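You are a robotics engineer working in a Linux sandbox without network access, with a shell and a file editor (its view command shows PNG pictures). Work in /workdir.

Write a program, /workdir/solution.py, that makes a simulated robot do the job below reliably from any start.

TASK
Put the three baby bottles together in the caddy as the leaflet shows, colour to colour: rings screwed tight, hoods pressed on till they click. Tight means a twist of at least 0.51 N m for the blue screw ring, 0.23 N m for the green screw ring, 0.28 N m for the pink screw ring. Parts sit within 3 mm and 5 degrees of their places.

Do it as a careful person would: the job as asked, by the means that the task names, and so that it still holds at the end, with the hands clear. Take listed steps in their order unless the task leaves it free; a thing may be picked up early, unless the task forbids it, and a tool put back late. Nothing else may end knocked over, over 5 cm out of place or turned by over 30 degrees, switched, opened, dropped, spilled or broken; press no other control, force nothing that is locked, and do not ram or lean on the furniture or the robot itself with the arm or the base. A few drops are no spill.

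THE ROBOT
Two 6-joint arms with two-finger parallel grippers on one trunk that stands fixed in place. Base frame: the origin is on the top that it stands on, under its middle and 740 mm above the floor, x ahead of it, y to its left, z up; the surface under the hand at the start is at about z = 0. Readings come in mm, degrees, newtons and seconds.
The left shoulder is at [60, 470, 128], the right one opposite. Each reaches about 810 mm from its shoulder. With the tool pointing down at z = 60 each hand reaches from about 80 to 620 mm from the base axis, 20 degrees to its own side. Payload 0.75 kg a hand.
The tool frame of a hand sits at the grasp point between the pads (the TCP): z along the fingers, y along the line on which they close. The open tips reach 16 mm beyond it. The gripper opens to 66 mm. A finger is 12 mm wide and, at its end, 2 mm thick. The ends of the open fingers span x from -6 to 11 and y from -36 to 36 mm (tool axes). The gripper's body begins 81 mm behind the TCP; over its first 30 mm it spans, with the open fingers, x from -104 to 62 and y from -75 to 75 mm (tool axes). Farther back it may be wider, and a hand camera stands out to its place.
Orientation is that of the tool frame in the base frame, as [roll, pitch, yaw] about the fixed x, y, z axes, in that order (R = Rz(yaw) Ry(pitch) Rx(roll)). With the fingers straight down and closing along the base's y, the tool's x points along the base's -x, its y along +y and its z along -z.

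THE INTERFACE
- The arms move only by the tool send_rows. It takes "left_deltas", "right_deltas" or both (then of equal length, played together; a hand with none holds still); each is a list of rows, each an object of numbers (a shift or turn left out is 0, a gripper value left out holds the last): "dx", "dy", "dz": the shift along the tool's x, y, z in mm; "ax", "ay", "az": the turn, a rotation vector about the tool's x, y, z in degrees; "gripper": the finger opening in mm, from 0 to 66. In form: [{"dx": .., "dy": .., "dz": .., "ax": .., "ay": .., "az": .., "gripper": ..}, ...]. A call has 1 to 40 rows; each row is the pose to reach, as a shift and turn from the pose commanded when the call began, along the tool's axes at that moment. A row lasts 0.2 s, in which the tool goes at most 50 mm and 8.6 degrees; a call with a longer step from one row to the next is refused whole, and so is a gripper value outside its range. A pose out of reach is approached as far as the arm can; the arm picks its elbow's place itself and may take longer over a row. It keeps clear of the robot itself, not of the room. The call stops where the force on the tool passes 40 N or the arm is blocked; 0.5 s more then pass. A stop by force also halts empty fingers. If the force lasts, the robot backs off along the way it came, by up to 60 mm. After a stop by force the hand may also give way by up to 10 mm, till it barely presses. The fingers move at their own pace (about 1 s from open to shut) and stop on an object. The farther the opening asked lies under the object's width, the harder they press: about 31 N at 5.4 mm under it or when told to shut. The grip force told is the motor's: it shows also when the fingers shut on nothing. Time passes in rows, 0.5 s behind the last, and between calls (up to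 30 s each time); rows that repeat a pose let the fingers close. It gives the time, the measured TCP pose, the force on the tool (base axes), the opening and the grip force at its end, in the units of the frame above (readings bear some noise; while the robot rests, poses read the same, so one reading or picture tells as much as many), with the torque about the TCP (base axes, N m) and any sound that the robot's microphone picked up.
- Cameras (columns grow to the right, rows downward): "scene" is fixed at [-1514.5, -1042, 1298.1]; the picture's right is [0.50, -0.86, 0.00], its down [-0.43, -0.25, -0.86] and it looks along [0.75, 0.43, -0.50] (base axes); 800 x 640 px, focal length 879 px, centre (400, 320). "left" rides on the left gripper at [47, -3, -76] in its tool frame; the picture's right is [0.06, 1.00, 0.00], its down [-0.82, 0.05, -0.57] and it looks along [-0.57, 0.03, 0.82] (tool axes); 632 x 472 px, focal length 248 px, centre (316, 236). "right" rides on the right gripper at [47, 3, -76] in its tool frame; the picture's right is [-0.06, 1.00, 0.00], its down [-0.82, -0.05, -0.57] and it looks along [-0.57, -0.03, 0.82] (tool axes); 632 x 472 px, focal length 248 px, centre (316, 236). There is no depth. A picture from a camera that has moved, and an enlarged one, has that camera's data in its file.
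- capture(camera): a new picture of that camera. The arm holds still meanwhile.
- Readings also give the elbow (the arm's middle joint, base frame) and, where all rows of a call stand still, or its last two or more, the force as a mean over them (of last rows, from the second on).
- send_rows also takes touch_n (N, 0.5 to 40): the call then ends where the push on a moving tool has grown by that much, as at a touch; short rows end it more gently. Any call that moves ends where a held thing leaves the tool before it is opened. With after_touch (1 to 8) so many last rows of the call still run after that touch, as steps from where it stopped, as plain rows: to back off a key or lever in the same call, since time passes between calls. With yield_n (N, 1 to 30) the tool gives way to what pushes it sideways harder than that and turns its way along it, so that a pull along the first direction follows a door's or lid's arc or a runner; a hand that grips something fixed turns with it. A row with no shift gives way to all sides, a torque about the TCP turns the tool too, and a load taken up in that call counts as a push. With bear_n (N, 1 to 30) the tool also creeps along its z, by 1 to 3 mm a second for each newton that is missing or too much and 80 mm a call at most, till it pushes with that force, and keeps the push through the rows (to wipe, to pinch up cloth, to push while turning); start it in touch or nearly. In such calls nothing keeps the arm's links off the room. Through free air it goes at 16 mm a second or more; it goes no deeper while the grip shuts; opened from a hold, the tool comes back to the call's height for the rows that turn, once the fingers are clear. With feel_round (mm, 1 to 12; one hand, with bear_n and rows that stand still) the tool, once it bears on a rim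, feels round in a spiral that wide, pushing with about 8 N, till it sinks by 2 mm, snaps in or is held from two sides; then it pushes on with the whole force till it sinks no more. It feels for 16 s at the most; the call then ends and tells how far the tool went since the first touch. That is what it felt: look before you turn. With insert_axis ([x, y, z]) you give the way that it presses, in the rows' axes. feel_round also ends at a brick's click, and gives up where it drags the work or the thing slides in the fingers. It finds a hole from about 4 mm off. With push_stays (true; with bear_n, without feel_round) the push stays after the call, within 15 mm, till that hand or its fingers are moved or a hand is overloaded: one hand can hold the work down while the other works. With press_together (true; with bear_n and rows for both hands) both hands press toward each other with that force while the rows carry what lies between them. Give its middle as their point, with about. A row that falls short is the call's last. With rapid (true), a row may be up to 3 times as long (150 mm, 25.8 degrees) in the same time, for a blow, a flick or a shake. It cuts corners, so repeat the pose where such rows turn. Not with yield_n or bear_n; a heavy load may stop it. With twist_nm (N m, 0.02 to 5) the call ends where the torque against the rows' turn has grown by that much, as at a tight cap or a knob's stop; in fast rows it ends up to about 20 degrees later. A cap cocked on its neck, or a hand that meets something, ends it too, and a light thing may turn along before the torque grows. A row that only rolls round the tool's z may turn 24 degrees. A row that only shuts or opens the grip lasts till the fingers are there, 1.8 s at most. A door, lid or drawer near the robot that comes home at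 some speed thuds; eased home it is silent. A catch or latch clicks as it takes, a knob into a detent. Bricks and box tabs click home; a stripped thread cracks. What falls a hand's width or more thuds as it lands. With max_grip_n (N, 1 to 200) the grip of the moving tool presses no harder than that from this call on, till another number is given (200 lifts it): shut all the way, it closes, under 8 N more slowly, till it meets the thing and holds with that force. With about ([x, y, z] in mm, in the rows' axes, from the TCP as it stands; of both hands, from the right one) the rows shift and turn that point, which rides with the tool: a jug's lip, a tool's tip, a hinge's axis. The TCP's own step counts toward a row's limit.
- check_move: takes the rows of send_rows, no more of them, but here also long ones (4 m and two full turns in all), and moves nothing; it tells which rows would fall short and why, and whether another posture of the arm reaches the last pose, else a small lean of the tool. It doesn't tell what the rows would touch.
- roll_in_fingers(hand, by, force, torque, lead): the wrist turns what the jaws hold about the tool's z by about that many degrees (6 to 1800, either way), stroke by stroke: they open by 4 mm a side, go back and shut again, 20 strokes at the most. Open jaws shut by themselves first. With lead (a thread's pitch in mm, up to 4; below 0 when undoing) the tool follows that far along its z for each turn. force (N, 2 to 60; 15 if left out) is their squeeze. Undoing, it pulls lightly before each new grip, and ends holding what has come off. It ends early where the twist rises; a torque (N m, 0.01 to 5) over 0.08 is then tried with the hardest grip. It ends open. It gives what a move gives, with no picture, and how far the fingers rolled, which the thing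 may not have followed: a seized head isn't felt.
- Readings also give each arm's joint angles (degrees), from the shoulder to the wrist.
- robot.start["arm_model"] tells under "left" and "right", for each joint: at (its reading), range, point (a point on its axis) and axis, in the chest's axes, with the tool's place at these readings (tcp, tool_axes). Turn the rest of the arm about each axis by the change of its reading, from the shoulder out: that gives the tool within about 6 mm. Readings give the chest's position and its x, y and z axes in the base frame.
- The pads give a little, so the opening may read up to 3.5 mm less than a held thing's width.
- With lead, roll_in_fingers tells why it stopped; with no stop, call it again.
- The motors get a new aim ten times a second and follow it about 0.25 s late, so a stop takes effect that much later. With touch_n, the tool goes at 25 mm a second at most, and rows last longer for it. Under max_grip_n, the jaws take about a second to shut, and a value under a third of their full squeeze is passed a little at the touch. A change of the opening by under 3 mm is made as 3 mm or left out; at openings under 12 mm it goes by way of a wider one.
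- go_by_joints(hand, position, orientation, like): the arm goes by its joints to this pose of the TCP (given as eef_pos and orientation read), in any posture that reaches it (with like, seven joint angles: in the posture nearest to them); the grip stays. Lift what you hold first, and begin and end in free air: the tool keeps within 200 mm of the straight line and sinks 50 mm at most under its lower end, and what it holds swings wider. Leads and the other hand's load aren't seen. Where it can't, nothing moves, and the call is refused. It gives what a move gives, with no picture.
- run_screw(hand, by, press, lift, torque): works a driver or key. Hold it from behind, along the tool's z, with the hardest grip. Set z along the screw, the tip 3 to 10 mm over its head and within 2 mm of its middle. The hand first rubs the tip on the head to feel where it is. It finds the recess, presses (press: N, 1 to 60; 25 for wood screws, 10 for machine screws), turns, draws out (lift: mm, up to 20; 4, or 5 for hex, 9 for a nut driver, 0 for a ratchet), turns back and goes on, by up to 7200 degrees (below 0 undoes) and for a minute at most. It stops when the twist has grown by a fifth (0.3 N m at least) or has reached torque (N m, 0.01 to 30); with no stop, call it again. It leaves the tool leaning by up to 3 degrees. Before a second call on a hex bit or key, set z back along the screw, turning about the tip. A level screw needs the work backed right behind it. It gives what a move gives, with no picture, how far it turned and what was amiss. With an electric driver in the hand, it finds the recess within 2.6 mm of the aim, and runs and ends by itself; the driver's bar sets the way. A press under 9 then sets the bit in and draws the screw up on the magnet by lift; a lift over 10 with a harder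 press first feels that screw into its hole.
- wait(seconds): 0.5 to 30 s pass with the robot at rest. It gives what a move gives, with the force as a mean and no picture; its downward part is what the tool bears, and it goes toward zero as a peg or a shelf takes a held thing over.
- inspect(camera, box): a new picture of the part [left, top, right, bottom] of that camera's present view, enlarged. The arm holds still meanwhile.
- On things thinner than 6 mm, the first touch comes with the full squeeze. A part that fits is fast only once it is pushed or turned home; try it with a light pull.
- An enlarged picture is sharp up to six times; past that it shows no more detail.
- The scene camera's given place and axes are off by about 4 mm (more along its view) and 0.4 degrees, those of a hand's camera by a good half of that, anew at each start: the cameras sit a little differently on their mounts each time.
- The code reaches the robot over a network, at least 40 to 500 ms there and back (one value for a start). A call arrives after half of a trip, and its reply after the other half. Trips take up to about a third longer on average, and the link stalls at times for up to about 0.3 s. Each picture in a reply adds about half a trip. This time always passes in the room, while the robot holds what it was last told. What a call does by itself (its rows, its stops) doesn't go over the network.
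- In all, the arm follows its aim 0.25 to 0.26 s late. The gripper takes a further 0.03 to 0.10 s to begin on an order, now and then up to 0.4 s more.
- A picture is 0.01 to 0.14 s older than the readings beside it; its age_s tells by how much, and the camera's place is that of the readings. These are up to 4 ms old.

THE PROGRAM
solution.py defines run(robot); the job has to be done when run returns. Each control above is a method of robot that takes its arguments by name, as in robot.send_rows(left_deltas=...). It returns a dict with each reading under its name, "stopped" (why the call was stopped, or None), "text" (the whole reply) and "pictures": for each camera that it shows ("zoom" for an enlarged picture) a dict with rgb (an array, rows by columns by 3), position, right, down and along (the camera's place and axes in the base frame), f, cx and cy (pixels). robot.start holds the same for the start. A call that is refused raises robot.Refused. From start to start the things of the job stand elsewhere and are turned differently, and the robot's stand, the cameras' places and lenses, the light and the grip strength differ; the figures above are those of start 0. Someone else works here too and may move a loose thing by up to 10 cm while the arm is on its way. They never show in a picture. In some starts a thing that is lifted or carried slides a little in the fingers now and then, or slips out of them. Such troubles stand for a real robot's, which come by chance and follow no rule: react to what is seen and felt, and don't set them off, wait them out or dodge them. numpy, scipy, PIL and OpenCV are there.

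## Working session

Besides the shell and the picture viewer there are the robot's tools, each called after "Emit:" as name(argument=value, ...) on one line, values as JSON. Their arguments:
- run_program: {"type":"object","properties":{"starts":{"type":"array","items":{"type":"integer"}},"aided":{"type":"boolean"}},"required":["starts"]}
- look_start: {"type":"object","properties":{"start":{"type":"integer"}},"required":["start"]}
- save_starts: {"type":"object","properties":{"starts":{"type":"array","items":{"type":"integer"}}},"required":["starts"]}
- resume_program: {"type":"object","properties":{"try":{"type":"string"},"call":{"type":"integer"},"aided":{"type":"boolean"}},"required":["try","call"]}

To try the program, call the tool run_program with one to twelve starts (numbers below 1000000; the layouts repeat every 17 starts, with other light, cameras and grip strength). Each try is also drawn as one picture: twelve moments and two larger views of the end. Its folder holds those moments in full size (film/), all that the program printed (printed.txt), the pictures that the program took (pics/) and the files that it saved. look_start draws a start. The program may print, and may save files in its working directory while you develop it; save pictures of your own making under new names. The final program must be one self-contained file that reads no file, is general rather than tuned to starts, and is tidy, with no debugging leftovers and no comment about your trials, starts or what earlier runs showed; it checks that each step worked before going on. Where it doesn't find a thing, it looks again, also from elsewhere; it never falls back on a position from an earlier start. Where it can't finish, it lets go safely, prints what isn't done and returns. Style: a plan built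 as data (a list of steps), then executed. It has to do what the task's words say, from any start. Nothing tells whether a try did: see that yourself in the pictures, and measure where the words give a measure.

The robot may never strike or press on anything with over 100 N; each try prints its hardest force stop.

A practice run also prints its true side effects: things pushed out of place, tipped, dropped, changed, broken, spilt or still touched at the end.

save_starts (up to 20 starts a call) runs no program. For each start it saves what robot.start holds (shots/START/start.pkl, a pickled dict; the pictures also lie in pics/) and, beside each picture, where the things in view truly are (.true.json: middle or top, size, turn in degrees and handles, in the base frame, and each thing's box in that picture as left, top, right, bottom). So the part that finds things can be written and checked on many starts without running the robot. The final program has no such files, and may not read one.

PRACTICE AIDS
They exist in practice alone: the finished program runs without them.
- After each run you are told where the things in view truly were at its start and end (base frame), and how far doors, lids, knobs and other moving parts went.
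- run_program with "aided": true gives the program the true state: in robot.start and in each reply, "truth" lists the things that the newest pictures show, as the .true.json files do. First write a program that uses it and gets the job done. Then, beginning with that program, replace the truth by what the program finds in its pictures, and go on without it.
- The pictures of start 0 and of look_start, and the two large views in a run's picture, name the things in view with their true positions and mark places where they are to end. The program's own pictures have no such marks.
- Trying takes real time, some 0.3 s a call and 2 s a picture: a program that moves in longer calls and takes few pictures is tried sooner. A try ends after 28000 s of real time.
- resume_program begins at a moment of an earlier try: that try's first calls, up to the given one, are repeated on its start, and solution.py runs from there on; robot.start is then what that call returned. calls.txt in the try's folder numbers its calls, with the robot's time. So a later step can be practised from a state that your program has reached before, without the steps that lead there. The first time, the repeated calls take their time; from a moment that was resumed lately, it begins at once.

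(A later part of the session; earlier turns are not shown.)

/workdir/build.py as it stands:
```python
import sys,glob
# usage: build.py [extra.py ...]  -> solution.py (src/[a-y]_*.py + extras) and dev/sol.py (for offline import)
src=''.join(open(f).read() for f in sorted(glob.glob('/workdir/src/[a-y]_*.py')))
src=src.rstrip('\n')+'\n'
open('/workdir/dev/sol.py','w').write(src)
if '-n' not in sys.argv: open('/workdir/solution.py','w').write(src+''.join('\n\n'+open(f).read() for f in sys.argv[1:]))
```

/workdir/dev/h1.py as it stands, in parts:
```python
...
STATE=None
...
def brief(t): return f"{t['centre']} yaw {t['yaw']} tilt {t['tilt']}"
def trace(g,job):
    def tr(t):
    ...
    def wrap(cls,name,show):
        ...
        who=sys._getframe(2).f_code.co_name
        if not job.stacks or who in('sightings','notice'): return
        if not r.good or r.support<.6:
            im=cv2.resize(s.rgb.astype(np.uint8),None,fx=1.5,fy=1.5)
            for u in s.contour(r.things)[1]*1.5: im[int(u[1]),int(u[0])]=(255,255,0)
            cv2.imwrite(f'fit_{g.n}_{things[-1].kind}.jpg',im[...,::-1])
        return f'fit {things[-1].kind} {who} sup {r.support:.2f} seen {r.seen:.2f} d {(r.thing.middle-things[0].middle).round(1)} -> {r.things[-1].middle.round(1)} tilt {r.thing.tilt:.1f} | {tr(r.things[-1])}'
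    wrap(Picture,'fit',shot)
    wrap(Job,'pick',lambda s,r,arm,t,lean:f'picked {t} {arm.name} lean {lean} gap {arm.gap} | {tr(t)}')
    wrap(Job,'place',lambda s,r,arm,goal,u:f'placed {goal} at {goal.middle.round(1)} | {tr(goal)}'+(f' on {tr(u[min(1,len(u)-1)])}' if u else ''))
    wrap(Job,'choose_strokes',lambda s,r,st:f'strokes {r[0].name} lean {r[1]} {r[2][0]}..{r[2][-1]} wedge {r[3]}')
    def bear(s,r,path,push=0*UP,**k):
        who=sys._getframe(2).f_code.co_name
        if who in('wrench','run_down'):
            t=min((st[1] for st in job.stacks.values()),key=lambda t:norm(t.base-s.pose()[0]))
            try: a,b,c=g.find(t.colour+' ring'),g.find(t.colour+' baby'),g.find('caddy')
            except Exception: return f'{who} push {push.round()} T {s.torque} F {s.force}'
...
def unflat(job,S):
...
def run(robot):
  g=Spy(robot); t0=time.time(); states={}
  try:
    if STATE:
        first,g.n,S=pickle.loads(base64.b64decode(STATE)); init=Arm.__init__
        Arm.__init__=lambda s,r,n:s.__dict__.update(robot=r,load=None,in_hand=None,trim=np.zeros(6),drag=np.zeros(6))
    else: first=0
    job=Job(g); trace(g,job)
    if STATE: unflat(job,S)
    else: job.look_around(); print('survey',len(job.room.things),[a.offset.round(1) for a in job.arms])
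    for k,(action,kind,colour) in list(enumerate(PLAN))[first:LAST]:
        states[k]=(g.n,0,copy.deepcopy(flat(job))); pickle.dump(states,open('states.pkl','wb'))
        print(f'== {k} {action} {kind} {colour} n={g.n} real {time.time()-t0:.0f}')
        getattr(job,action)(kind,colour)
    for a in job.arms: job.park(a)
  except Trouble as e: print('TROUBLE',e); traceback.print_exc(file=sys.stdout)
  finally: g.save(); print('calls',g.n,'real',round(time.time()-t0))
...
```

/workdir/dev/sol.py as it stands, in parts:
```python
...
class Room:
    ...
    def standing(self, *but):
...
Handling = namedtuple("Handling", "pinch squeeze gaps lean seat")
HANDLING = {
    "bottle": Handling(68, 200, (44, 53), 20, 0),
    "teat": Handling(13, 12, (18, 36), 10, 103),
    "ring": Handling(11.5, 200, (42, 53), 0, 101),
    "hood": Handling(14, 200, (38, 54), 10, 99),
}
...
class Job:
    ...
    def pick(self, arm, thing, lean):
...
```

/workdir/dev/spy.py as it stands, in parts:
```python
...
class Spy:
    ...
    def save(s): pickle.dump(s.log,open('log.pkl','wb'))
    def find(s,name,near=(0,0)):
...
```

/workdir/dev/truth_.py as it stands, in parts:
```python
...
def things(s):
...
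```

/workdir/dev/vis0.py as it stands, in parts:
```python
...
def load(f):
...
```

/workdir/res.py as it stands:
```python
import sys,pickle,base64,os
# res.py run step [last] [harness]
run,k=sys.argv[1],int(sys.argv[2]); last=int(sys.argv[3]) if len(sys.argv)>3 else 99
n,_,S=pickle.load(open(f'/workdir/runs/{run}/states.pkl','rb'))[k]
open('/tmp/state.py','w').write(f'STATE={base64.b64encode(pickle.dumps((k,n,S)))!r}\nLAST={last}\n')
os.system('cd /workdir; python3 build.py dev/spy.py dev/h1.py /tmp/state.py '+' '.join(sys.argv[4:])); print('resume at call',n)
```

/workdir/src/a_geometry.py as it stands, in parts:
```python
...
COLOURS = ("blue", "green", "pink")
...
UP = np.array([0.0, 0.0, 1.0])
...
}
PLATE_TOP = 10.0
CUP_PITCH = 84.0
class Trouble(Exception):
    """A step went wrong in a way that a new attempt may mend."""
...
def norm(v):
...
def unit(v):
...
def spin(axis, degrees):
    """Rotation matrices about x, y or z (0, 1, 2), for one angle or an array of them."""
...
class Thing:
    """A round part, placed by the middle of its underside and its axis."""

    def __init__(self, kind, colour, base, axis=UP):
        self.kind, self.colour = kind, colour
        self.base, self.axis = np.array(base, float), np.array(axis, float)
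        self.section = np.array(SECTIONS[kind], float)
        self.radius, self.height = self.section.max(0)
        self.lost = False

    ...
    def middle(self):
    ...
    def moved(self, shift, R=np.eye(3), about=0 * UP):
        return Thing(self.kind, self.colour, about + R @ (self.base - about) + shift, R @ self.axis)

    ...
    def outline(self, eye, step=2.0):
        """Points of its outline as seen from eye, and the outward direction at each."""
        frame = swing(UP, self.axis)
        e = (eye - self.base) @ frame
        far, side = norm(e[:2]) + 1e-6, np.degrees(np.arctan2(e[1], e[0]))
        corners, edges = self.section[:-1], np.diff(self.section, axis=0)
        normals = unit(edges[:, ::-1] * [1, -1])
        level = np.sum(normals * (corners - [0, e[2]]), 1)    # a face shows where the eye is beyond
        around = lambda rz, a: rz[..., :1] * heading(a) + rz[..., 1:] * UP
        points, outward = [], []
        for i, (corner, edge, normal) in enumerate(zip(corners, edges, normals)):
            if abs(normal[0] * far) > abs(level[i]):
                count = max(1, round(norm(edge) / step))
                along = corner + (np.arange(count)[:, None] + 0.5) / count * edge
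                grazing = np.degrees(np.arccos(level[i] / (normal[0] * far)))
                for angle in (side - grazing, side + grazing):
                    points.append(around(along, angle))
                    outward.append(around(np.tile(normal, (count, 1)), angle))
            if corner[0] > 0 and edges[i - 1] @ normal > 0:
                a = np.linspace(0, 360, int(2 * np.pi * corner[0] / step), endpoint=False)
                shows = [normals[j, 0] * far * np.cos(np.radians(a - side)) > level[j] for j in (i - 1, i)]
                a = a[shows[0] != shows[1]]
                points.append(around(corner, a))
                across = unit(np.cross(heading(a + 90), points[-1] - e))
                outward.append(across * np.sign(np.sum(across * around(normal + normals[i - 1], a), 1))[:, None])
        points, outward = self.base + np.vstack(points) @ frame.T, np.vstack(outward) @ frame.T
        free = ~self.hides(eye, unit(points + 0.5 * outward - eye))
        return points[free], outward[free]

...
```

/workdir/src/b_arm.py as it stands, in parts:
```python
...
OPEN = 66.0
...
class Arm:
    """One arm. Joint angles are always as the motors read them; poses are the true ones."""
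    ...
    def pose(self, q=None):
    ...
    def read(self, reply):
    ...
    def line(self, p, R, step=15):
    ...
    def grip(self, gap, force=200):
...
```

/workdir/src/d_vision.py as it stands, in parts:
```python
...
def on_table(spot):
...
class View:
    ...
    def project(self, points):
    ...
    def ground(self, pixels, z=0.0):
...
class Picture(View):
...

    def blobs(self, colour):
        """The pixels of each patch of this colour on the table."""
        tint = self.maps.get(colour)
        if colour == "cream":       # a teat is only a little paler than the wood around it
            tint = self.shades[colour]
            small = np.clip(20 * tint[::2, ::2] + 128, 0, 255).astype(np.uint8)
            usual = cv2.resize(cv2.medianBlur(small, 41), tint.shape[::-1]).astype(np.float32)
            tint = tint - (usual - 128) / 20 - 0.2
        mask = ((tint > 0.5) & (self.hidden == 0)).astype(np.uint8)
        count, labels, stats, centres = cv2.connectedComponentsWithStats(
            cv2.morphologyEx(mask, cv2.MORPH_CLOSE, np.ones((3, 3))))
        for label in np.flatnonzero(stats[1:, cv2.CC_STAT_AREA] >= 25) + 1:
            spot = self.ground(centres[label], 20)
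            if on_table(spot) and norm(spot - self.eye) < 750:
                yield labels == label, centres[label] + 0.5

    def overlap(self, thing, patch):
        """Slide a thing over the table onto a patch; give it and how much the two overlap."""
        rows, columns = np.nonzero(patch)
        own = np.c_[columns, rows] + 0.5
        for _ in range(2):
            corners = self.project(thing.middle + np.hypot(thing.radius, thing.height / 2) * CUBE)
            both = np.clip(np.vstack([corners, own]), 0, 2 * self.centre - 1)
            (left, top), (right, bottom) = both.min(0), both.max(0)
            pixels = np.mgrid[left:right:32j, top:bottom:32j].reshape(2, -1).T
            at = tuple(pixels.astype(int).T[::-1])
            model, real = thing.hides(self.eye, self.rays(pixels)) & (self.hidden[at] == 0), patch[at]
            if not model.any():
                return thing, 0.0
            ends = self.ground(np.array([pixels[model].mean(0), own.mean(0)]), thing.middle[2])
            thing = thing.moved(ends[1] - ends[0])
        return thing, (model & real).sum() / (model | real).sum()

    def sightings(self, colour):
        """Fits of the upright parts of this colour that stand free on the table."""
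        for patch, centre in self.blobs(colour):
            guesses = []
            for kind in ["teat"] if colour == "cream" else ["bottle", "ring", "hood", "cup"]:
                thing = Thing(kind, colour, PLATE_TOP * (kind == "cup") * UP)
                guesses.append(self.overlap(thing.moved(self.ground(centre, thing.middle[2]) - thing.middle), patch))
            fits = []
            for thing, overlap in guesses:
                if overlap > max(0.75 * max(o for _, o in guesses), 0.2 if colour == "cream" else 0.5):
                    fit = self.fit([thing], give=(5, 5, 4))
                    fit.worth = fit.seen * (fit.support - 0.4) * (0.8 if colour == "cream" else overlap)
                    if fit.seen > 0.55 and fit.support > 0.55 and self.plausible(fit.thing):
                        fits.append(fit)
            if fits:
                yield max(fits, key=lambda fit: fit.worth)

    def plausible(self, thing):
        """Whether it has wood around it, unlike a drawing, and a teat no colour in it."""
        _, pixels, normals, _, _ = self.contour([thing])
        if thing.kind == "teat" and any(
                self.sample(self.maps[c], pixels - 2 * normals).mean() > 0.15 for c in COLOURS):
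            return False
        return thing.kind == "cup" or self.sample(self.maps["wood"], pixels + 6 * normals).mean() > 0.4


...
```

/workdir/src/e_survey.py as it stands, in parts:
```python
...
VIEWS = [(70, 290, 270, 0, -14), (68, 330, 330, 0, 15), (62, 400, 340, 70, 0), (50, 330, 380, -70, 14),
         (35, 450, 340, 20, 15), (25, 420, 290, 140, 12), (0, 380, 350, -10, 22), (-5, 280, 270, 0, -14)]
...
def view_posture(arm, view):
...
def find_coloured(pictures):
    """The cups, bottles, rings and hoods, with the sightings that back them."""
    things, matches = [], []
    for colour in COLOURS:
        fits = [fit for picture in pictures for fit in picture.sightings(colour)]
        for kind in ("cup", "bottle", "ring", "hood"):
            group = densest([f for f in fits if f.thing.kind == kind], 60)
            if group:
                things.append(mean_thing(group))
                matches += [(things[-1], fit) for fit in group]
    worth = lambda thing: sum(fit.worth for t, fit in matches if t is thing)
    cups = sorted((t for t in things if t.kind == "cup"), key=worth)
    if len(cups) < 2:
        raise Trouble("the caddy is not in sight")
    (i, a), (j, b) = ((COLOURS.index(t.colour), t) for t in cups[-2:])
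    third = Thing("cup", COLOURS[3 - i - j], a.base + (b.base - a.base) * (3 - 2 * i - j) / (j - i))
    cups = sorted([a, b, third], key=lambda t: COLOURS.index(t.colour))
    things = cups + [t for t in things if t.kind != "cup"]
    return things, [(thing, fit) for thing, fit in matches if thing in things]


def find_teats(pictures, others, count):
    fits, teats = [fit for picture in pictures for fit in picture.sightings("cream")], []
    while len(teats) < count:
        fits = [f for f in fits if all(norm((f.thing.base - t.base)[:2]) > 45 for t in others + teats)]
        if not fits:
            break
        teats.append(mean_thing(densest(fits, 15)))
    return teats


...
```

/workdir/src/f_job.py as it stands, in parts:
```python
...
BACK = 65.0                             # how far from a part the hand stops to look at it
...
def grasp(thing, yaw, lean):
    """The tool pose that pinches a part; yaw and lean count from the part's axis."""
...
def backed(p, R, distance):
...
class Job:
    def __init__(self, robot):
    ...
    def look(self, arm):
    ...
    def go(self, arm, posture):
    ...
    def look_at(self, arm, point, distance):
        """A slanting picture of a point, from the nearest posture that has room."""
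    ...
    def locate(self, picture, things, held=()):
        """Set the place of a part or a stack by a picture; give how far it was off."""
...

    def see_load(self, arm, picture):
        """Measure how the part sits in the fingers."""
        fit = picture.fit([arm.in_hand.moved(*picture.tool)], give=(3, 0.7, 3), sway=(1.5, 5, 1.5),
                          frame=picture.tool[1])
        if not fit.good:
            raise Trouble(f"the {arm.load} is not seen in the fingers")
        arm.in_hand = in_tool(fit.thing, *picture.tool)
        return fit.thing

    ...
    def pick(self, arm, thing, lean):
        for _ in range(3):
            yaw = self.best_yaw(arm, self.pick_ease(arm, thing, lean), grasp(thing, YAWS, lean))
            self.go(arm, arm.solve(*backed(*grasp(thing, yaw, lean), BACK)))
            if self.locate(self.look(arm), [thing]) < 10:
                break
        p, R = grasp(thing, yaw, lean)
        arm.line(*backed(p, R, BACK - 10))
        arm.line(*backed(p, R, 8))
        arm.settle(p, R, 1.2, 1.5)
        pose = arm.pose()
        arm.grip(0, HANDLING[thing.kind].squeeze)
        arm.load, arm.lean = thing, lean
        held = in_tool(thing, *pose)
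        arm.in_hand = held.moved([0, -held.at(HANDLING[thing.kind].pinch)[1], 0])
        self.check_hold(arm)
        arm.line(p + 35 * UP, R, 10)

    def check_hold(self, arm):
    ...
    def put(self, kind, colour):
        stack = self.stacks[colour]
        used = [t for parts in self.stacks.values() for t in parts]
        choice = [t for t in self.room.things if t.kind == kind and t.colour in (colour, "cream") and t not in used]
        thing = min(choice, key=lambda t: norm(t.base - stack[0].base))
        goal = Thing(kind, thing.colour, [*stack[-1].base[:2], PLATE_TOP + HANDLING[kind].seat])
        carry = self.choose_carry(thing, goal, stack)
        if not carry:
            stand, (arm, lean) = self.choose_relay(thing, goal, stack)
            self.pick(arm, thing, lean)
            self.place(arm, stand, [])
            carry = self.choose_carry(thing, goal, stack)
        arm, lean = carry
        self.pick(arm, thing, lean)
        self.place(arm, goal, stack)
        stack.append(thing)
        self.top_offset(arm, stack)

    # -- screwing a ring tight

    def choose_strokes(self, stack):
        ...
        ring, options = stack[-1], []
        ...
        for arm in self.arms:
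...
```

```bash
cd /workdir; python3 - <<'E'
s=open('src/a_geometry.py').read()
s=s.replace('''PLATE_TOP = 10.0''','''# The tilts of its axis at which each part can rest on the table.
RESTS = {"bottle": (0, 90), "teat": (0, 111), "ring": (0, 100, 180), "hood": (0, 90, 106, 180), "cup": (0,)}
PLATE_TOP = 10.0''')
s+='''

def resting(kind, colour, spot, tilt=0, yaw=0):
    """A part at rest with its middle over a spot of the table, its axis tilted toward yaw."""
    thing = Thing(kind, colour, 0 * UP, spin(2, yaw) @ spin(1, tilt) @ UP)
    lowest = (thing.section @ [-norm(thing.axis[:2]), thing.axis[2]]).min()
    return thing.moved(np.r_[(spot - thing.middle)[:2], PLATE_TOP * (kind == "cup") - lowest])
'''
open('src/a_geometry.py','w').write(s)

s=open('src/d_vision.py').read()
a=s.index("    def blobs(self"); b=s.index("    def overlap(self")
s=s[:a]+'''    def blobs(self, colour, known):
        """The pixels of each patch of this colour on the table, apart from the known things."""
        tint = self.maps.get(colour)
        if colour == "cream":       # a teat is only a little paler than the wood around it
            tint = self.shades[colour]
            small = np.clip(20 * tint[::2, ::2] + 128, 0, 255).astype(np.uint8)
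            usual = cv2.resize(cv2.medianBlur(small, 41), tint.shape[::-1]).astype(np.float32)
            tint = tint - (usual - 128) / 20 - 0.2
        mask = ((tint > 0.5) & (self.hidden == 0)).astype(np.uint8)
        for thing in known:
            if thing.colour == colour and (thing.middle - self.eye) @ self.axes[:, 2] > 60:
                hull = cv2.convexHull(self.project(thing.outline(self.eye)[0]).astype(np.int32))
                cv2.polylines(cv2.fillConvexPoly(mask, hull, 0), [hull], True, 0, 5)
        count, labels, stats, centres = cv2.connectedComponentsWithStats(
            cv2.morphologyEx(mask, cv2.MORPH_CLOSE, np.ones((3, 3))))
        for label in np.flatnonzero(stats[1:, cv2.CC_STAT_AREA] >= 25) + 1:
            spot = self.ground(centres[label], 20)
            if on_table(spot) and norm(spot - self.eye) < 750:
                yield labels == label, centres[label] + 0.5

'''+s[b:]
a=s.index("    def sightings(self"); b=s.index("    def plausible(self")
s=s[:a]+'''    def sightings(self, colour, shapes, known=()):
        """Fits of the parts that lie free on the table in one of the shapes (kind, tilt, yaw)."""
        for patch, centre in self.blobs(colour, known):
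            guesses = []
            for kind, tilt, yaw in shapes:
                height = resting(kind, colour, UP, tilt).middle[2]
                guesses.append(self.overlap(resting(kind, colour, self.ground(centre, height), tilt, yaw), patch))
            guesses.sort(key=lambda guess: -guess[1])
            fits = []
            for thing, overlap in guesses[:5]:
                if overlap > max(0.75 * guesses[0][1], 0.2 if colour == "cream" else 0.5):
                    fit = self.fit([thing], known, give=(5, 5, 4), sway=(0.2, 0.2, 12))
                    fit.worth = fit.seen * (fit.support - 0.4) * (0.8 if colour == "cream" else overlap)
                    if fit.seen > 0.55 and fit.support > 0.55 and self.plausible(fit.thing):
                        fits.append(fit)
            if fits:
                yield max(fits, key=lambda fit: fit.worth)

'''+s[b:]
open('src/d_vision.py','w').write(s)

s=open('src/e_survey.py').read()
s=s.replace('''    things, matches = [], []
    for colour in COLOURS:
        fits = [fit for picture in pictures for fit in picture.sightings(colour)]
        for kind in ("cup", "bottle", "ring", "hood"):''','''    things, matches, kinds = [], [], ("cup", "bottle", "ring", "hood")
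    for colour in COLOURS:
        fits = [fit for p in pictures for fit in p.sightings(colour, [(kind, 0, 0) for kind in kinds])]
        for kind in kinds:''')
s=s.replace('''[fit for picture in pictures for fit in picture.sightings("cream")]''','''[fit for p in pictures for fit in p.sightings("cream", [("teat", 0, 0)])]''')
open('src/e_survey.py','w').write(s)

s=open('src/f_job.py').read()
s=s.replace('''    def see_load(self''','''    def notice(self, picture, thing):
        """Look for a lost part in a picture."""
        shapes = [(thing.kind, tilt, yaw) for tilt in RESTS[thing.kind]
                  for yaw in (range(0, 360, 20) if tilt % 180 else [0])]
        fits = [fit for fit in picture.sightings(thing.colour, shapes, self.room.standing(thing))
                if fit.support > 0.65]
        if fits:
            found = max(fits, key=lambda fit: fit.worth - norm(fit.thing.base - thing.base) / 2000).thing
            tilt = min(RESTS[thing.kind], key=lambda tilt: abs(tilt - found.tilt))
            yaw = np.degrees(np.arctan2(found.axis[1], found.axis[0]))
            thing.put(resting(thing.kind, thing.colour, found.middle, tilt, yaw))
        return not thing.lost

    def search(self, thing):
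        """Look for a lost part: first around its last place, then over the whole table."""
        arms = sorted(self.arms, key=lambda arm: norm(arm.pose()[0] - thing.base))
        for arm in arms:
            for distance in (280, 380):
                try:
                    if self.notice(self.look_at(arm, thing.base * [1, 1, 0], distance), thing):
                        return
                except Trouble as trouble:
                    print(trouble)
        for arm in arms:
            for view in VIEWS:
                self.go(arm, view_posture(arm, view))
                if self.notice(self.look(arm), thing):
                    return
        raise Trouble(f"the {thing} is nowhere to be seen")

    def see_load(self''')
s=s.replace('''        goal = Thing(kind, thing.colour, [*stack[-1]''','''        if thing.lost:
            self.search(thing)
        goal = Thing(kind, thing.colour, [*stack[-1]''')
s=s.replace("thing = min(choice, key=lambda t: norm(t.base - stack[0].base))","thing = min(choice, key=lambda t: norm(t.base - stack[0].base) - 1000 * t.lost)")
s=s.replace('''        p, R = grasp(thing, yaw, lean)
        arm.line(*backed(p, R, BACK - 10))
        arm.line(*backed(p, R, 8))
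''','''        arm.line(*backed(*grasp(thing, yaw, lean), BACK - 10))
        arm.line(*backed(*grasp(thing, yaw, lean), 35))
        if self.locate(self.look(arm), [thing]) > 5:
            raise Trouble(f"the {thing} has moved")
        p, R = grasp(thing, yaw, lean)
        arm.line(*backed(p, R, 8))
''')
s=s.replace('''    # -- screwing a ring tight
''','''    def recover(self):
        """After trouble: stop pushing, and lift the hands clear."""
        for arm in self.arms:
            if arm.load:
                try:
                    self.check_hold(arm)
                except Trouble:
                    arm.load.put(arm.in_hand.moved(*arm.pose()))
                    arm.load.lost = True
                    arm.load = arm.in_hand = None
            if not arm.load:
                arm.grip(OPEN)
            p, R = arm.pose()
            if p[2] < 180:
                arm.line(*backed(p, R, 50))

    # -- screwing a ring tight
''')
open('src/f_job.py','w').write(s)
s=open('dev/h1.py').read()
s=s.replace("        getattr(job,action)(kind,colour)\n","""        for attempt in range(3):
            try: getattr(job,action)(kind,colour); break
            except Trouble as e:
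                print('TROUBLE',g.n,e)
                if attempt==2 or 'ring' in str(e) or 'click' in str(e): raise
                job.recover()
""")
s=s.replace("    wrap(Job,'pick'","    wrap(Job,'notice',lambda s,r,p,t:f'notice {t} {r} {t.middle.round(1)} axis {t.axis.round(2)} | {tr(t)}')\n    wrap(Job,'pick'")
open('dev/h1.py','w').write(s)
E
python3 res.py 031_start14 3
```

```text
resume at call 129
```

Emit:
resume_program(try="runs/031_start14", call=129, aided=true)

```text
start 14: the program ran to its end; ended at 200 s after 29 calls; force stops 0; side effects: bb teat3 is still touched; picture: runs/032_start14/film.png
truly, at the start (base frame, mm): bottle caddy middle [332.0, -25.0, 17.0], turned -94.0 degrees; blue baby bottle middle [330.0, -273.0, 53.0], turned 10.0 degrees; bottle teat middle [256.0, 233.0, 20.0], turned -163.0 degrees; green baby bottle middle [176.0, -80.0, 53.0], turned -137.0 degrees; bottle teat middle [197.0, 5.0, 20.0], turned 69.0 degrees; pink baby bottle middle [435.0, -298.0, 53.0], turned -64.0 degrees; bottle teat middle [230.0, 109.0, 20.0], turned -54.0 degrees; blue screw ring middle [397.0, 216.0, 8.0], turned 137.0 degrees; blue bottle hood middle [229.0, -277.0, 26.0], turned -165.0 degrees; green screw ring middle [432.0, 102.0, 8.0], turned 38.0 degrees; green bottle hood middle [364.0, -540.0, 26.0], turned -125.0 degrees; pink screw ring middle [418.0, 372.0, 8.0], turned -166.0 degrees; pink bottle hood middle [346.0, -369.0, 26.0], turned 48.0 degrees; baby bottle leaflet middle [602.0, 36.0, 133.0], turned -94.0 degrees
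truly, at the end (base frame, mm): bottle caddy middle [332.0, -25.0, 17.0], turned -94.0 degrees; blue baby bottle middle [338.0, 59.0, 63.0], turned 40.0 degrees; bottle teat middle [256.0, 233.0, 20.0], turned -163.0 degrees; green baby bottle middle [333.0, -25.0, 63.0], turned -156.0 degrees; bottle teat middle [197.0, 5.0, 20.0], turned 69.0 degrees; pink baby bottle middle [326.0, -108.0, 63.0], turned -34.0 degrees; bottle teat middle [235.0, 26.0, 86.0], turned -46.0 degrees; blue bottle hood middle [229.0, -277.0, 26.0], turned -165.0 degrees; green bottle hood middle [364.0, -540.0, 26.0], turned -125.0 degrees; pink bottle hood middle [346.0, -369.0, 26.0], turned 48.0 degrees; baby bottle leaflet middle [602.0, 36.0, 133.0], turned -94.0 degrees
== 3 put teat blue n=129 real 0
  [134] fit teat locate sup 0.19 seen 1.00 d [-2.1  5.8  0. ] -> [230.3 112.8  19.5] tilt 0.0 | [239.0, 66.0, 20.0] yaw -54.0 tilt 1
TROUBLE 134 the teat is not where it was
  [140] notice teat True [251.5  20.7  19.5] axis [0. 0. 1.] | [247.0, 26.0, 20.0] yaw -46.0 tilt 0
  [143] fit teat locate sup 1.00 seen 1.00 d [-2.2  3.6 -0.1] -> [249.2  24.3  19.4] tilt 0.1 | [247.0, 26.0, 20.0] yaw -46.0 tilt 0
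  [146] fit teat locate sup 1.00 seen 1.00 d [-0.4  0.3 -0.2] -> [248.9  24.6  19.3] tilt 0.1 | [247.0, 26.0, 20.0] yaw -46.0 tilt 0
  [150] picked teat left lean 10 gap 25.9 | [246.0, 25.0, 58.0] yaw -46.0 tilt 2
  [153] fit teat see_load sup 0.42 seen 0.65 d [ 1.4 -1.   1.6] -> [343.   57.1 159.5] tilt 4.2 | [340.0, 60.0, 161.0] yaw -36.0 tilt 2
TROUBLE 153 the teat is not seen in the fingers
  [158] fit teat locate sup 0.35 seen 0.96 d [20.9 -3.8  0.1] -> [269.8  20.8  19.6] tilt 0.0 | [235.0, 25.0, 86.0] yaw -46.0 tilt 2
TROUBLE 158 the teat is not where it was
TROUBLE the teat is not where it was
Traceback (most recent call last):
  File "solution.py", line 1477, in run
    try: getattr(job,action)(kind,colour); break
         ~~~~~~~~~~~~~~~~~~~^^^^^^^^^^^^^
  File "solution.py", line 1272, in put
    self.pick(arm, thing, lean)
    ~~~~~~~~~^^^^^^^^^^^^^^^^^^
  File "solution.py", line 1426, in w
    r=f(s,*a,**k); x=show(s,r,*a,**k)
  File "solution.py", line 1175, in pick
    if self.locate(self.look(arm), [thing]) < 10:
       ~~~~~~~~~~~^^^^^^^^^^^^^^^^^^^^^^^^^
  File "solution.py", line 1054, in locate
    raise Trouble(f"the {things[0]} is not where it was")
<run_path>.Trouble: the teat is not where it was
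calls 158 real 83
```

View /workdir/runs/032_start14/fit_153_teat.jpg

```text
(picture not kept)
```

```bash
cd /workdir; python3 - <<'E'
s=open('src/a_geometry.py').read()
s=s.replace('''    def __init__(self, kind, colour, base, axis=UP):
        self.kind, self.colour = kind, colour
        self.base, self.axis = np.array(base, float), np.array(axis, float)
''','''    def __init__(self, kind, colour, base, axis=UP, dent=0 * UP):
        self.kind, self.colour = kind, colour
        self.base, self.axis = np.array(base, float), np.array(axis, float)
        self.dent = dent        # along which way, and by what share, the fingers flatten it
''')
s=s.replace('''        return Thing(self.kind, self.colour, about + R @ (self.base - about) + shift, R @ self.axis)''','''        base = about + R @ (self.base - about) + shift
        return Thing(self.kind, self.colour, base, R @ self.axis, R @ self.dent)''')
s=s.replace('''        return points[free], outward[free]''','''        points -= np.outer((points - self.base) @ unit(self.dent), self.dent)
        return points[free], outward[free]''')
open('src/a_geometry.py','w').write(s)
s=open('src/f_job.py').read()
s=s.replace('''        self.check_hold(arm)
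        arm.line(p + 35 * UP, R, 10)''','''        self.check_hold(arm)
        if thing.kind == "teat":
            arm.in_hand.dent = np.array([0, 1 - (arm.gap + 0.8) / (2 * thing.radius), 0])
        arm.line(p + 35 * UP, R, 10)''')
open('src/f_job.py','w').write(s)
E
python3 res.py 031_start14 3
```

```text
resume at call 129
```

Emit:
resume_program(try="runs/031_start14", call=129, aided=true)

```text
start 14: the program ran to its end; ended at 290 s after 87 calls; force stops 0; side effects: bb teat1 is still touched; picture: runs/033_start14/film.png
truly, at the start (base frame, mm): bottle caddy middle [332.0, -25.0, 17.0], turned -94.0 degrees; blue baby bottle middle [330.0, -273.0, 53.0], turned 10.0 degrees; bottle teat middle [256.0, 233.0, 20.0], turned -163.0 degrees; green baby bottle middle [176.0, -80.0, 53.0], turned -137.0 degrees; bottle teat middle [197.0, 5.0, 20.0], turned 69.0 degrees; pink baby bottle middle [435.0, -298.0, 53.0], turned -64.0 degrees; bottle teat middle [230.0, 109.0, 20.0], turned -54.0 degrees; blue screw ring middle [397.0, 216.0, 8.0], turned 137.0 degrees; blue bottle hood middle [229.0, -277.0, 26.0], turned -165.0 degrees; green screw ring middle [432.0, 102.0, 8.0], turned 38.0 degrees; green bottle hood middle [364.0, -540.0, 26.0], turned -125.0 degrees; pink screw ring middle [418.0, 372.0, 8.0], turned -166.0 degrees; pink bottle hood middle [346.0, -369.0, 26.0], turned 48.0 degrees; baby bottle leaflet middle [602.0, 36.0, 133.0], turned -94.0 degrees
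truly, at the end (base frame, mm): bottle caddy middle [332.0, -25.0, 17.0], turned -94.0 degrees; blue baby bottle middle [339.0, 59.0, 63.0], turned 41.0 degrees; bottle teat middle [243.0, 444.0, 201.0], turned -146.0 degrees; green baby bottle middle [333.0, -25.0, 63.0], turned -156.0 degrees; bottle teat middle [332.0, -31.0, 134.0], turned 25.0 degrees; pink baby bottle middle [326.0, -108.0, 63.0], turned -34.0 degrees; bottle teat middle [339.0, 57.0, 133.0], turned -36.0 degrees; blue screw ring middle [397.0, 216.0, 8.0], turned 137.0 degrees; blue bottle hood middle [229.0, -277.0, 26.0], turned -165.0 degrees; green screw ring middle [432.0, 102.0, 8.0], turned 38.0 degrees; green bottle hood middle [364.0, -540.0, 26.0], turned -125.0 degrees; pink screw ring middle [418.0, 372.0, 8.0], turned -166.0 degrees; pink bottle hood middle [346.0, -369.0, 26.0], turned 48.0 degrees
cked teat right lean 10 gap 25.6 | [199.0, 6.0, 57.0] yaw 66.0 tilt 5
  [178] fit teat see_load sup 0.53 seen 0.82 d [-0.1 -7.2 -4.7] -> [332.8 -37.4 154.8] tilt 3.5 | [331.0, -29.0, 163.0] yaw 47.0 tilt 5
  [178] fit bottle locate sup 0.61 seen 0.80 d [ 0.6  0.6 -0. ] -> [335.5 -27.4  62.8] tilt 0.1 | [333.0, -25.0, 63.0] yaw -156.0 tilt 0
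  [181] down 3 at [336.1 -26.8 113.9] F [11.3 19.5  3.8]
  [182] down 1 at [336.4 -27.3 109.4] F [2.4 3.5 6.5]
  [183] relax miss [336.9 -26.8 113.7] F [ -8.4 -14.   -6. ]
  [185] placed teat at [335.4 -27.3 132.5] | [332.0, -31.0, 134.0] yaw 25.0 tilt 44 on [333.0, -25.0, 63.0] yaw -156.0 tilt 0
  [188] fit teat locate sup 0.62 seen 1.00 d [0.2 0.  0.1] -> [335.7 -27.2 132.6] tilt 0.1 | [332.0, -31.0, 134.0] yaw 25.0 tilt 44
  [188] fit teat top_offset sup 0.66 seen 1.00 d [-0.1 -0.2  1.3] -> [335.4 -27.5 133.8] tilt 1.5 | [332.0, -31.0, 134.0] yaw 25.0 tilt 44
== 5 put teat pink n=188 real 167
  [193] fit teat locate sup 0.75 seen 1.00 d [ 1.5 -0.5 -0. ] -> [261.1 230.5  19.5] tilt 0.0 | [256.0, 233.0, 20.0] yaw -163.0 tilt 0
  [196] fit teat locate sup 0.69 seen 1.00 d [0.  0.7 0.1] -> [261.1 231.1  19.6] tilt 0.0 | [256.0, 233.0, 20.0] yaw -163.0 tilt 0
  [200] picked teat left lean 30 gap 25.6 | [257.0, 234.0, 54.0] yaw -163.0 tilt 3
  [203] fit teat see_load sup 0.33 seen 0.80 d [-1.3  1.4 -3.2] -> [294.3 -96.6 155.3] tilt 1.4 | [293.0, -96.0, 160.0] yaw -134.0 tilt 4
TROUBLE 203 the teat is not seen in the fingers
  [208] fit teat locate sup 0.32 seen 1.00 d [ -1.4 -21.4   0.2] -> [259.8 209.8  19.7] tilt 0.0 | [259.0, 266.0, 76.0] yaw -144.0 tilt 4
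TROUBLE 208 the teat is not where it was
  [213] notice teat False [261.1 231.1  19.5] axis [0. 0. 1.] | [246.0, 391.0, 104.0] yaw -145.0 tilt 10
  [216] notice teat True [235.2 289.6  10.9] axis [-0.1  -0.93 -0.36] | [243.0, 444.0, 201.0] yaw -146.0 tilt 20
TROUBLE 216 no hand can take the teat to its place
TROUBLE no hand can take the teat to its place
Traceback (most recent call last):
  File "solution.py", line 1482, in run
    try: getattr(job,action)(kind,colour); break
         ~~~~~~~~~~~~~~~~~~~^^^^^^^^^^^^^
  File "solution.py", line 1272, in put
    stand, (arm, lean) = self.choose_relay(thing, goal, stack)
                         ~~~~~~~~~~~~~~~~~^^^^^^^^^^^^^^^^^^^^
  File "solution.py", line 1170, in choose_relay
    raise Trouble(f"no hand can take the {thing} to its place")
<run_path>.Trouble: no hand can take the teat to its place
calls 216 real 247
```

```bash
cd /workdir; cut -c1-200 runs/033_start14/printed.txt | head -150; ls runs/033_start14
```

```text
== 3 put teat blue n=129 real 0
  [134] fit teat locate sup 0.19 seen 1.00 d [-2.1  5.6 -0. ] -> [230.2 112.6  19.5] tilt 0.0 | [239.0, 66.0, 20.0] yaw -54.0 tilt 1
TROUBLE 134 the teat is not where it was
  [140] notice teat True [251.2  21.   19.5] axis [0. 0. 1.] | [247.0, 26.0, 20.0] yaw -46.0 tilt 0
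  [143] fit teat locate sup 1.00 seen 1.00 d [-2.   3.3 -0.1] -> [249.1  24.3  19.4] tilt 0.1 | [247.0, 26.0, 20.0] yaw -46.0 tilt 0
  [146] fit teat locate sup 1.00 seen 1.00 d [ 0.  -0.  -0.2] -> [249.2  24.3  19.3] tilt 0.1 | [247.0, 26.0, 20.0] yaw -46.0 tilt 0
  [150] picked teat left lean 10 gap 25.6 | [247.0, 25.0, 59.0] yaw -46.0 tilt 0
  [153] fit teat see_load sup 0.54 seen 0.70 d [0.2 0.2 2.4] -> [341.6  57.5 160.9] tilt 0.2 | [339.0, 60.0, 162.0] yaw -36.0 tilt 0
  [153] fit bottle locate sup 0.66 seen 0.87 d [-1.1 -0.1 -0. ] -> [340.6  56.5  62.8] tilt 0.2 | [338.0, 59.0, 63.0] yaw 40.0 tilt 0
  [156] down 3 at [340.5  55.6 113. ] F [  9.2 -15.7   5.3]
  [157] down 1 at [340.5  55.8 113. ] F [ 0.7 -2.7  9.5]
  [158] relax miss [340.3  56.2 113.2] F [ 2.1 -3.6  0. ]
  [160] placed teat at [340.7  56.3 132.5] | [339.0, 57.0, 133.0] yaw -36.0 tilt 0 on [339.0, 59.0, 63.0] yaw 41.0 tilt 0
  [163] fit teat locate sup 0.82 seen 1.00 d [-1.4 -0.5  0. ] -> [339.4  55.3 132.5] tilt 0.3 | [339.0, 57.0, 133.0] yaw -36.0 tilt 0
  [163] fit teat top_offset sup 0.82 seen 1.00 d [-0.1 -0.9  0.3] -> [339.1  54.8 132.8] tilt 0.7 | [339.0, 57.0, 133.0] yaw -36.0 tilt 0
== 4 put teat green n=163 real 107
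  [168] fit teat locate sup 1.00 seen 1.00 d [0.3 1.7 0.1] -> [199.6   4.9  19.6] tilt 0.0 | [197.0, 5.0, 20.0] yaw 69.0 tilt 0
  [171] fit teat locate sup 0.95 seen 1.00 d [ 0.2 -0.2  0.2] -> [199.7   4.7  19.7] tilt 0.0 | [197.0, 5.0, 20.0] yaw 69.0 tilt 0
  [175] picked teat right lean 10 gap 25.6 | [199.0, 6.0, 57.0] yaw 66.0 tilt 5
  [178] fit teat see_load sup 0.53 seen 0.82 d [-0.1 -7.2 -4.7] -> [332.8 -37.4 154.8] tilt 3.5 | [331.0, -29.0, 163.0] yaw 47.0 tilt 5
  [178] fit bottle locate sup 0.61 seen 0.80 d [ 0.6  0.6 -0. ] -> [335.5 -27.4  62.8] tilt 0.1 | [333.0, -25.0, 63.0] yaw -156.0 tilt 0
  [181] down 3 at [336.1 -26.8 113.9] F [11.3 19.5  3.8]
  [182] down 1 at [336.4 -27.3 109.4] F [2.4 3.5 6.5]
  [183] relax miss [336.9 -26.8 113.7] F [ -8.4 -14.   -6. ]
  [185] placed teat at [335.4 -27.3 132.5] | [332.0, -31.0, 134.0] yaw 25.0 tilt 44 on [333.0, -25.0, 63.0] yaw -156.0 tilt 0
  [188] fit teat locate sup 0.62 seen 1.00 d [0.2 0.  0.1] -> [335.7 -27.2 132.6] tilt 0.1 | [332.0, -31.0, 134.0] yaw 25.0 tilt 44
  [188] fit teat top_offset sup 0.66 seen 1.00 d [-0.1 -0.2  1.3] -> [335.4 -27.5 133.8] tilt 1.5 | [332.0, -31.0, 134.0] yaw 25.0 tilt 44
== 5 put teat pink n=188 real 167
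  [193] fit teat locate sup 0.75 seen 1.00 d [ 1.5 -0.5 -0. ] -> [261.1 230.5  19.5] tilt 0.0 | [256.0, 233.0, 20.0] yaw -163.0 tilt 0
  [196] fit teat locate sup 0.69 seen 1.00 d [0.  0.7 0.1] -> [261.1 231.1  19.6] tilt 0.0 | [256.0, 233.0, 20.0] yaw -163.0 tilt 0
  [200] picked teat left lean 30 gap 25.6 | [257.0, 234.0, 54.0] yaw -163.0 tilt 3
  [203] fit teat see_load sup 0.33 seen 0.80 d [-1.3  1.4 -3.2] -> [294.3 -96.6 155.3] tilt 1.4 | [293.0, -96.0, 160.0] yaw -134.0 tilt 4
TROUBLE 203 the teat is not seen in the fingers
  [208] fit teat locate sup 0.32 seen 1.00 d [ -1.4 -21.4   0.2] -> [259.8 209.8  19.7] tilt 0.0 | [259.0, 266.0, 76.0] yaw -144.0 tilt 4
TROUBLE 208 the teat is not where it was
  [213] notice teat False [261.1 231.1  19.5] axis [0. 0. 1.] | [246.0, 391.0, 104.0] yaw -145.0 tilt 10
  [216] notice teat True [235.2 289.6  10.9] axis [-0.1  -0.93 -0.36] | [243.0, 444.0, 201.0] yaw -146.0 tilt 20
TROUBLE 216 no hand can take the teat to its place
TROUBLE no hand can take the teat to its place
Traceback (most recent call last):
  File "solution.py", line 1482, in run
    try: getattr(job,action)(kind,colour); break
         ~~~~~~~~~~~~~~~~~~~^^^^^^^^^^^^^
  File "solution.py", line 1272, in put
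    stand, (arm, lean) = self.choose_relay(thing, goal, stack)
                         ~~~~~~~~~~~~~~~~~^^^^^^^^^^^^^^^^^^^^
  File "solution.py", line 1170, in choose_relay
    raise Trouble(f"no hand can take the {thing} to its place")
<run_path>.Trouble: no hand can take the teat to its place
calls 216 real 247
calls.txt
film
film.png
fit_134_teat.jpg
fit_153_teat.jpg
fit_178_teat.jpg
fit_203_teat.jpg
fit_208_teat.jpg
log.pkl
pics
printed.txt
solution.py
states.pkl
```

```bash
cd /workdir; cat > dev/crop.py <<'E'
import sys,cv2,numpy as np
# crop.py x0 y0 x1 y1 scale cols files...
x0,y0,x1,y1=map(int,sys.argv[1:5]); sc=float(sys.argv[5]); cols=int(sys.argv[6]); ims=[]
for f in sys.argv[7:]:
    im=cv2.imread(f); k=im.shape[1]/632
    im=cv2.resize(im[int(y0*k):int(y1*k),int(x0*k):int(x1*k)],(int((x1-x0)*sc),int((y1-y0)*sc)),interpolation=cv2.INTER_CUBIC)
    cv2.putText(im,'/'.join(f.split('/')[-2:])[-34:],(2,12),0,.4,(255,255,255),1); ims.append(im)
while len(ims)%cols: ims.append(0*ims[0])
cv2.imwrite('/workdir/pics/v.png',np.vstack([np.hstack(ims[i:i+cols]) for i in range(0,len(ims),cols)]))
E
cd runs/033_start14; ls pics | grep png | tr '\n' ' '; python3 ../../dev/crop.py 230 60 400 300 2 4 fit_153* fit_178* fit_203* $(ls pics/*png | sed -n 11p)
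```

```text
157_right.png 162_left.png 169_left.png 173_left.png 176_left.png 184_left.png 195_left.png 201_right.png 204_right.png 212_right.png 223_right.png 228_left.png 232_left.png 240_left.png 245_left.png 250_left.png 254_left.png 
```

View /workdir/pics/v.png

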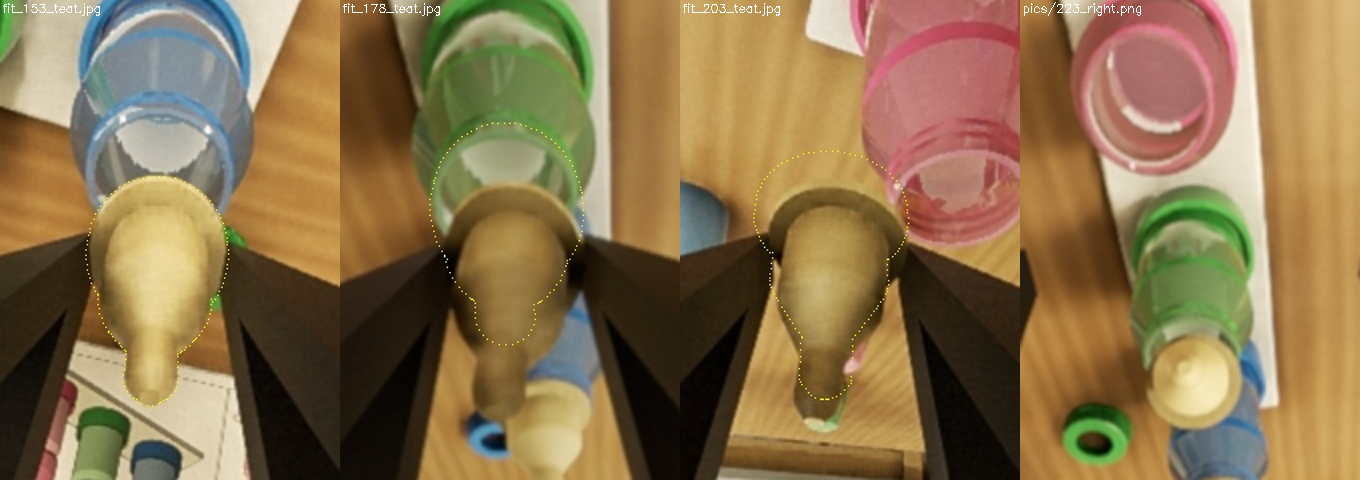

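```bash
cd /workdir; cat > dev/x2.py <<'E'
def run(robot):
  g=Spy(robot)
  first,g.n,S=pickle.loads(base64.b64decode(STATE))
  Arm.__init__=lambda s,r,n:s.__dict__.update(robot=r,load=None,in_hand=None,trim=np.zeros(6))
  job=Job(g); unflat(job,S); arm=job.arms[1]; trace(g,job)
  t=min([t for t in job.room.things if t.kind=='teat'],key=lambda t:norm(t.base-[197,5,0]))
  try:
    for pinch,N,lean in [(17,6,10),(17,12,10),(17,3,10),(11,6,10),(17,6,30),(17,6,0)]:
        HANDLING['teat']=Handling(pinch,N,(10,36),10,103); print('---',pinch,N,lean)
        job.pick(arm,t,lean); p,R=arm.pose(); job.look(arm)
        arm.line(p+60*UP,R,30); arm.line(p,R,30); print(arm.gap,brief(g.find('teat',t.base)))
        arm.line(p-37*UP,R,6); print(arm.gap,brief(g.find('teat',t.base))); arm.grip(OPEN); arm.load=arm.in_hand=None
        arm.line(*backed(*arm.pose(),45)); print(brief(g.find('teat',t.base)))
  finally: g.save()
E
python3 res.py 033_start14 4 99 dev/x2.py
```

```text
resume at call 163
```

Emit:
resume_program(try="runs/033_start14", call=163, aided=true)

```text
start 14: the program crashed; ended at 270 s after 44 calls; force stops 0; side effects: bb teat2 is still touched; picture: runs/034_start14/film.png
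truly, at the start (base frame, mm): bottle caddy middle [332.0, -25.0, 17.0], turned -94.0 degrees; blue baby bottle middle [330.0, -273.0, 53.0], turned 10.0 degrees; bottle teat middle [256.0, 233.0, 20.0], turned -163.0 degrees; green baby bottle middle [176.0, -80.0, 53.0], turned -137.0 degrees; bottle teat middle [197.0, 5.0, 20.0], turned 69.0 degrees; pink baby bottle middle [435.0, -298.0, 53.0], turned -64.0 degrees; bottle teat middle [230.0, 109.0, 20.0], turned -54.0 degrees; blue screw ring middle [397.0, 216.0, 8.0], turned 137.0 degrees; blue bottle hood middle [229.0, -277.0, 26.0], turned -165.0 degrees; green screw ring middle [432.0, 102.0, 8.0], turned 38.0 degrees; green bottle hood middle [364.0, -540.0, 26.0], turned -125.0 degrees; pink screw ring middle [418.0, 372.0, 8.0], turned -166.0 degrees; pink bottle hood middle [346.0, -369.0, 26.0], turned 48.0 degrees; baby bottle leaflet middle [602.0, 36.0, 133.0], turned -94.0 degrees
truly, at the end (base frame, mm): bottle caddy middle [332.0, -25.0, 17.0], turned -94.0 degrees; blue baby bottle middle [339.0, 59.0, 63.0], turned 41.0 degrees; bottle teat middle [256.0, 233.0, 20.0], turned -163.0 degrees; green baby bottle middle [333.0, -25.0, 63.0], turned -156.0 degrees; bottle teat middle [197.0, 5.0, 20.0], turned 66.0 degrees; pink baby bottle middle [326.0, -108.0, 63.0], turned -34.0 degrees; bottle teat middle [339.0, 57.0, 133.0], turned -36.0 degrees; blue screw ring middle [397.0, 216.0, 8.0], turned 137.0 degrees; blue bottle hood middle [229.0, -277.0, 26.0], turned -165.0 degrees; green screw ring middle [432.0, 102.0, 8.0], turned 38.0 degrees; green bottle hood middle [364.0, -540.0, 26.0], turned -125.0 degrees; pink screw ring middle [418.0, 372.0, 8.0], turned -166.0 degrees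; pink bottle hood middle [346.0, -369.0, 26.0], turned 48.0 degrees; baby bottle leaflet middle [602.0, 36.0, 133.0], turned -94.0 degrees
199.5   4.7  19.5] tilt 0.0 | [197.0, 5.0, 20.0] yaw 69.0 tilt 0
  [171] fit teat locate sup 0.96 seen 1.00 d [-0.4  0.1  0.1] -> [199.1   4.8  19.6] tilt 0.0 | [197.0, 5.0, 20.0] yaw 69.0 tilt 0
  [175] picked teat right lean 10 gap 25.6 | [199.0, 6.0, 56.0] yaw 68.0 tilt 6
25.6 [200.0, 6.0, 56.0] yaw 68.0 tilt 6
25.6 [200.0, 7.0, 20.0] yaw 67.0 tilt 5
[198.0, 8.0, 20.0] yaw 67.0 tilt 0
--- 17 12 10
  [184] fit teat locate sup 1.00 seen 1.00 d [0.8 2.6 0. ] -> [200.    7.4  19.5] tilt 0.1 | [198.0, 8.0, 20.0] yaw 67.0 tilt 0
  [187] fit teat locate sup 0.97 seen 1.00 d [-0.1 -0.1  0.1] -> [199.9   7.3  19.6] tilt 0.0 | [198.0, 8.0, 20.0] yaw 67.0 tilt 0
  [191] picked teat right lean 10 gap 18.2 | [199.0, 6.0, 56.0] yaw 66.0 tilt 0
18.2 [196.0, 7.0, 54.0] yaw 66.0 tilt 1
18.2 [199.0, 6.0, 19.0] yaw 66.0 tilt 0
[199.0, 6.0, 20.0] yaw 66.0 tilt 0
--- 17 3 10
  [200] fit teat locate sup 1.00 seen 1.00 d [ 0.7 -2.   0. ] -> [200.6   5.3  19.5] tilt 0.1 | [199.0, 6.0, 20.0] yaw 66.0 tilt 0
  [203] fit teat locate sup 0.97 seen 1.00 d [0.1 0.  0.1] -> [200.6   5.3  19.6] tilt 0.1 | [199.0, 6.0, 20.0] yaw 66.0 tilt 0
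  [207] HEARD None STOP stopped in row 3 (right hand): the held thing left the tool; the commanded pose is now the measured one
Traceback (most recent call last):
  File "solution.py", line 1506, in run
    job.pick(arm,t,lean); p,R=arm.pose(); job.look(arm)
    ~~~~~~~~^^^^^^^^^^^^
  File "solution.py", line 1431, in w
    r=f(s,*a,**k); x=show(s,r,*a,**k)
  File "solution.py", line 1195, in pick
    arm.line(p + 35 * UP, R, 10)
    ~~~~~~~~^^^^^^^^^^^^^^^^^^^^
  File "solution.py", line 384, in line
    self.follow(self.straight(p, R, step))
    ~~~~~~~~~~~^^^^^^^^^^^^^^^^^^^^^^^^^^^
  File "solution.py", line 371, in follow
    self.bear(path, **options)
    ~~~~~~~~~^^^^^^^^^^^^^^^^^
  File "solution.py", line 1431, in w
    r=f(s,*a,**k); x=show(s,r,*a,**k)
  File "solution.py", line 366, in bear
    self.send(aims + aims[-1:], **options)
    ~~~~~~~~~^^^^^^^^^^^^^^^^^^^^^^^^^^^^^
  File "solution.py", line 354, in send
    raise Trouble(f"the {self.name} hand was stopped: {stop}")
<run_path>.Trouble: the right hand was stopped: stopped in row 3 (right hand): the held thing left the tool; the commanded pose is now the measured one
```

```bash
cd /workdir/runs/034_start14; grep -v "fit teat" printed.txt | cut -c1-150|head -12; python3 ../../dev/crop.py 230 90 400 300 1.3 6 $(ls pics/*png | tail -18 | sed -n '3~3p')
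```

```text
--- 17 6 10
  [175] picked teat right lean 10 gap 25.6 | [199.0, 6.0, 56.0] yaw 68.0 tilt 6
25.6 [200.0, 6.0, 56.0] yaw 68.0 tilt 6
25.6 [200.0, 7.0, 20.0] yaw 67.0 tilt 5
[198.0, 8.0, 20.0] yaw 67.0 tilt 0
--- 17 12 10
  [191] picked teat right lean 10 gap 18.2 | [199.0, 6.0, 56.0] yaw 66.0 tilt 0
18.2 [196.0, 7.0, 54.0] yaw 66.0 tilt 1
18.2 [199.0, 6.0, 19.0] yaw 66.0 tilt 0
[199.0, 6.0, 20.0] yaw 66.0 tilt 0
--- 17 3 10
  [207] HEARD None STOP stopped in row 3 (right hand): the held thing left the tool; the commanded pose is now the measured one
```

View /workdir/pics/v.png

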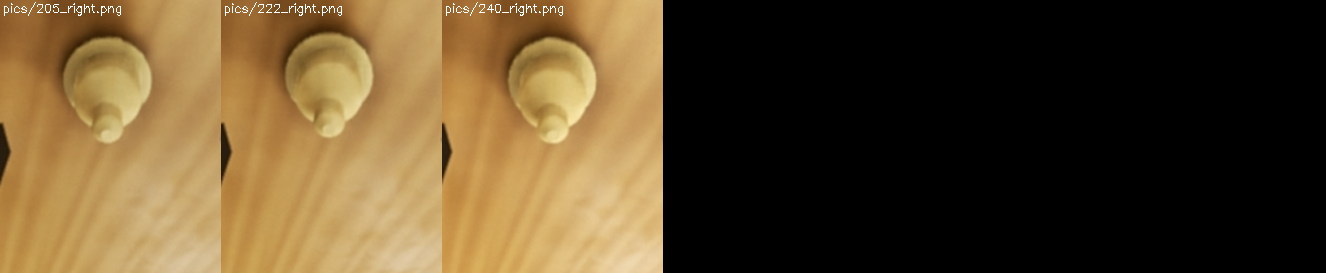

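```bash
cd /workdir/runs/034_start14; ls pics/*png; python3 ../../dev/crop.py 230 90 400 300 2 2 $(ls pics/*png | sed -n '4p;7p')
```

```text
pics/196_left.png
pics/202_right.png
pics/205_right.png
pics/210_right.png
pics/219_right.png
pics/222_right.png
pics/228_right.png
pics/237_right.png
pics/240_right.png
```

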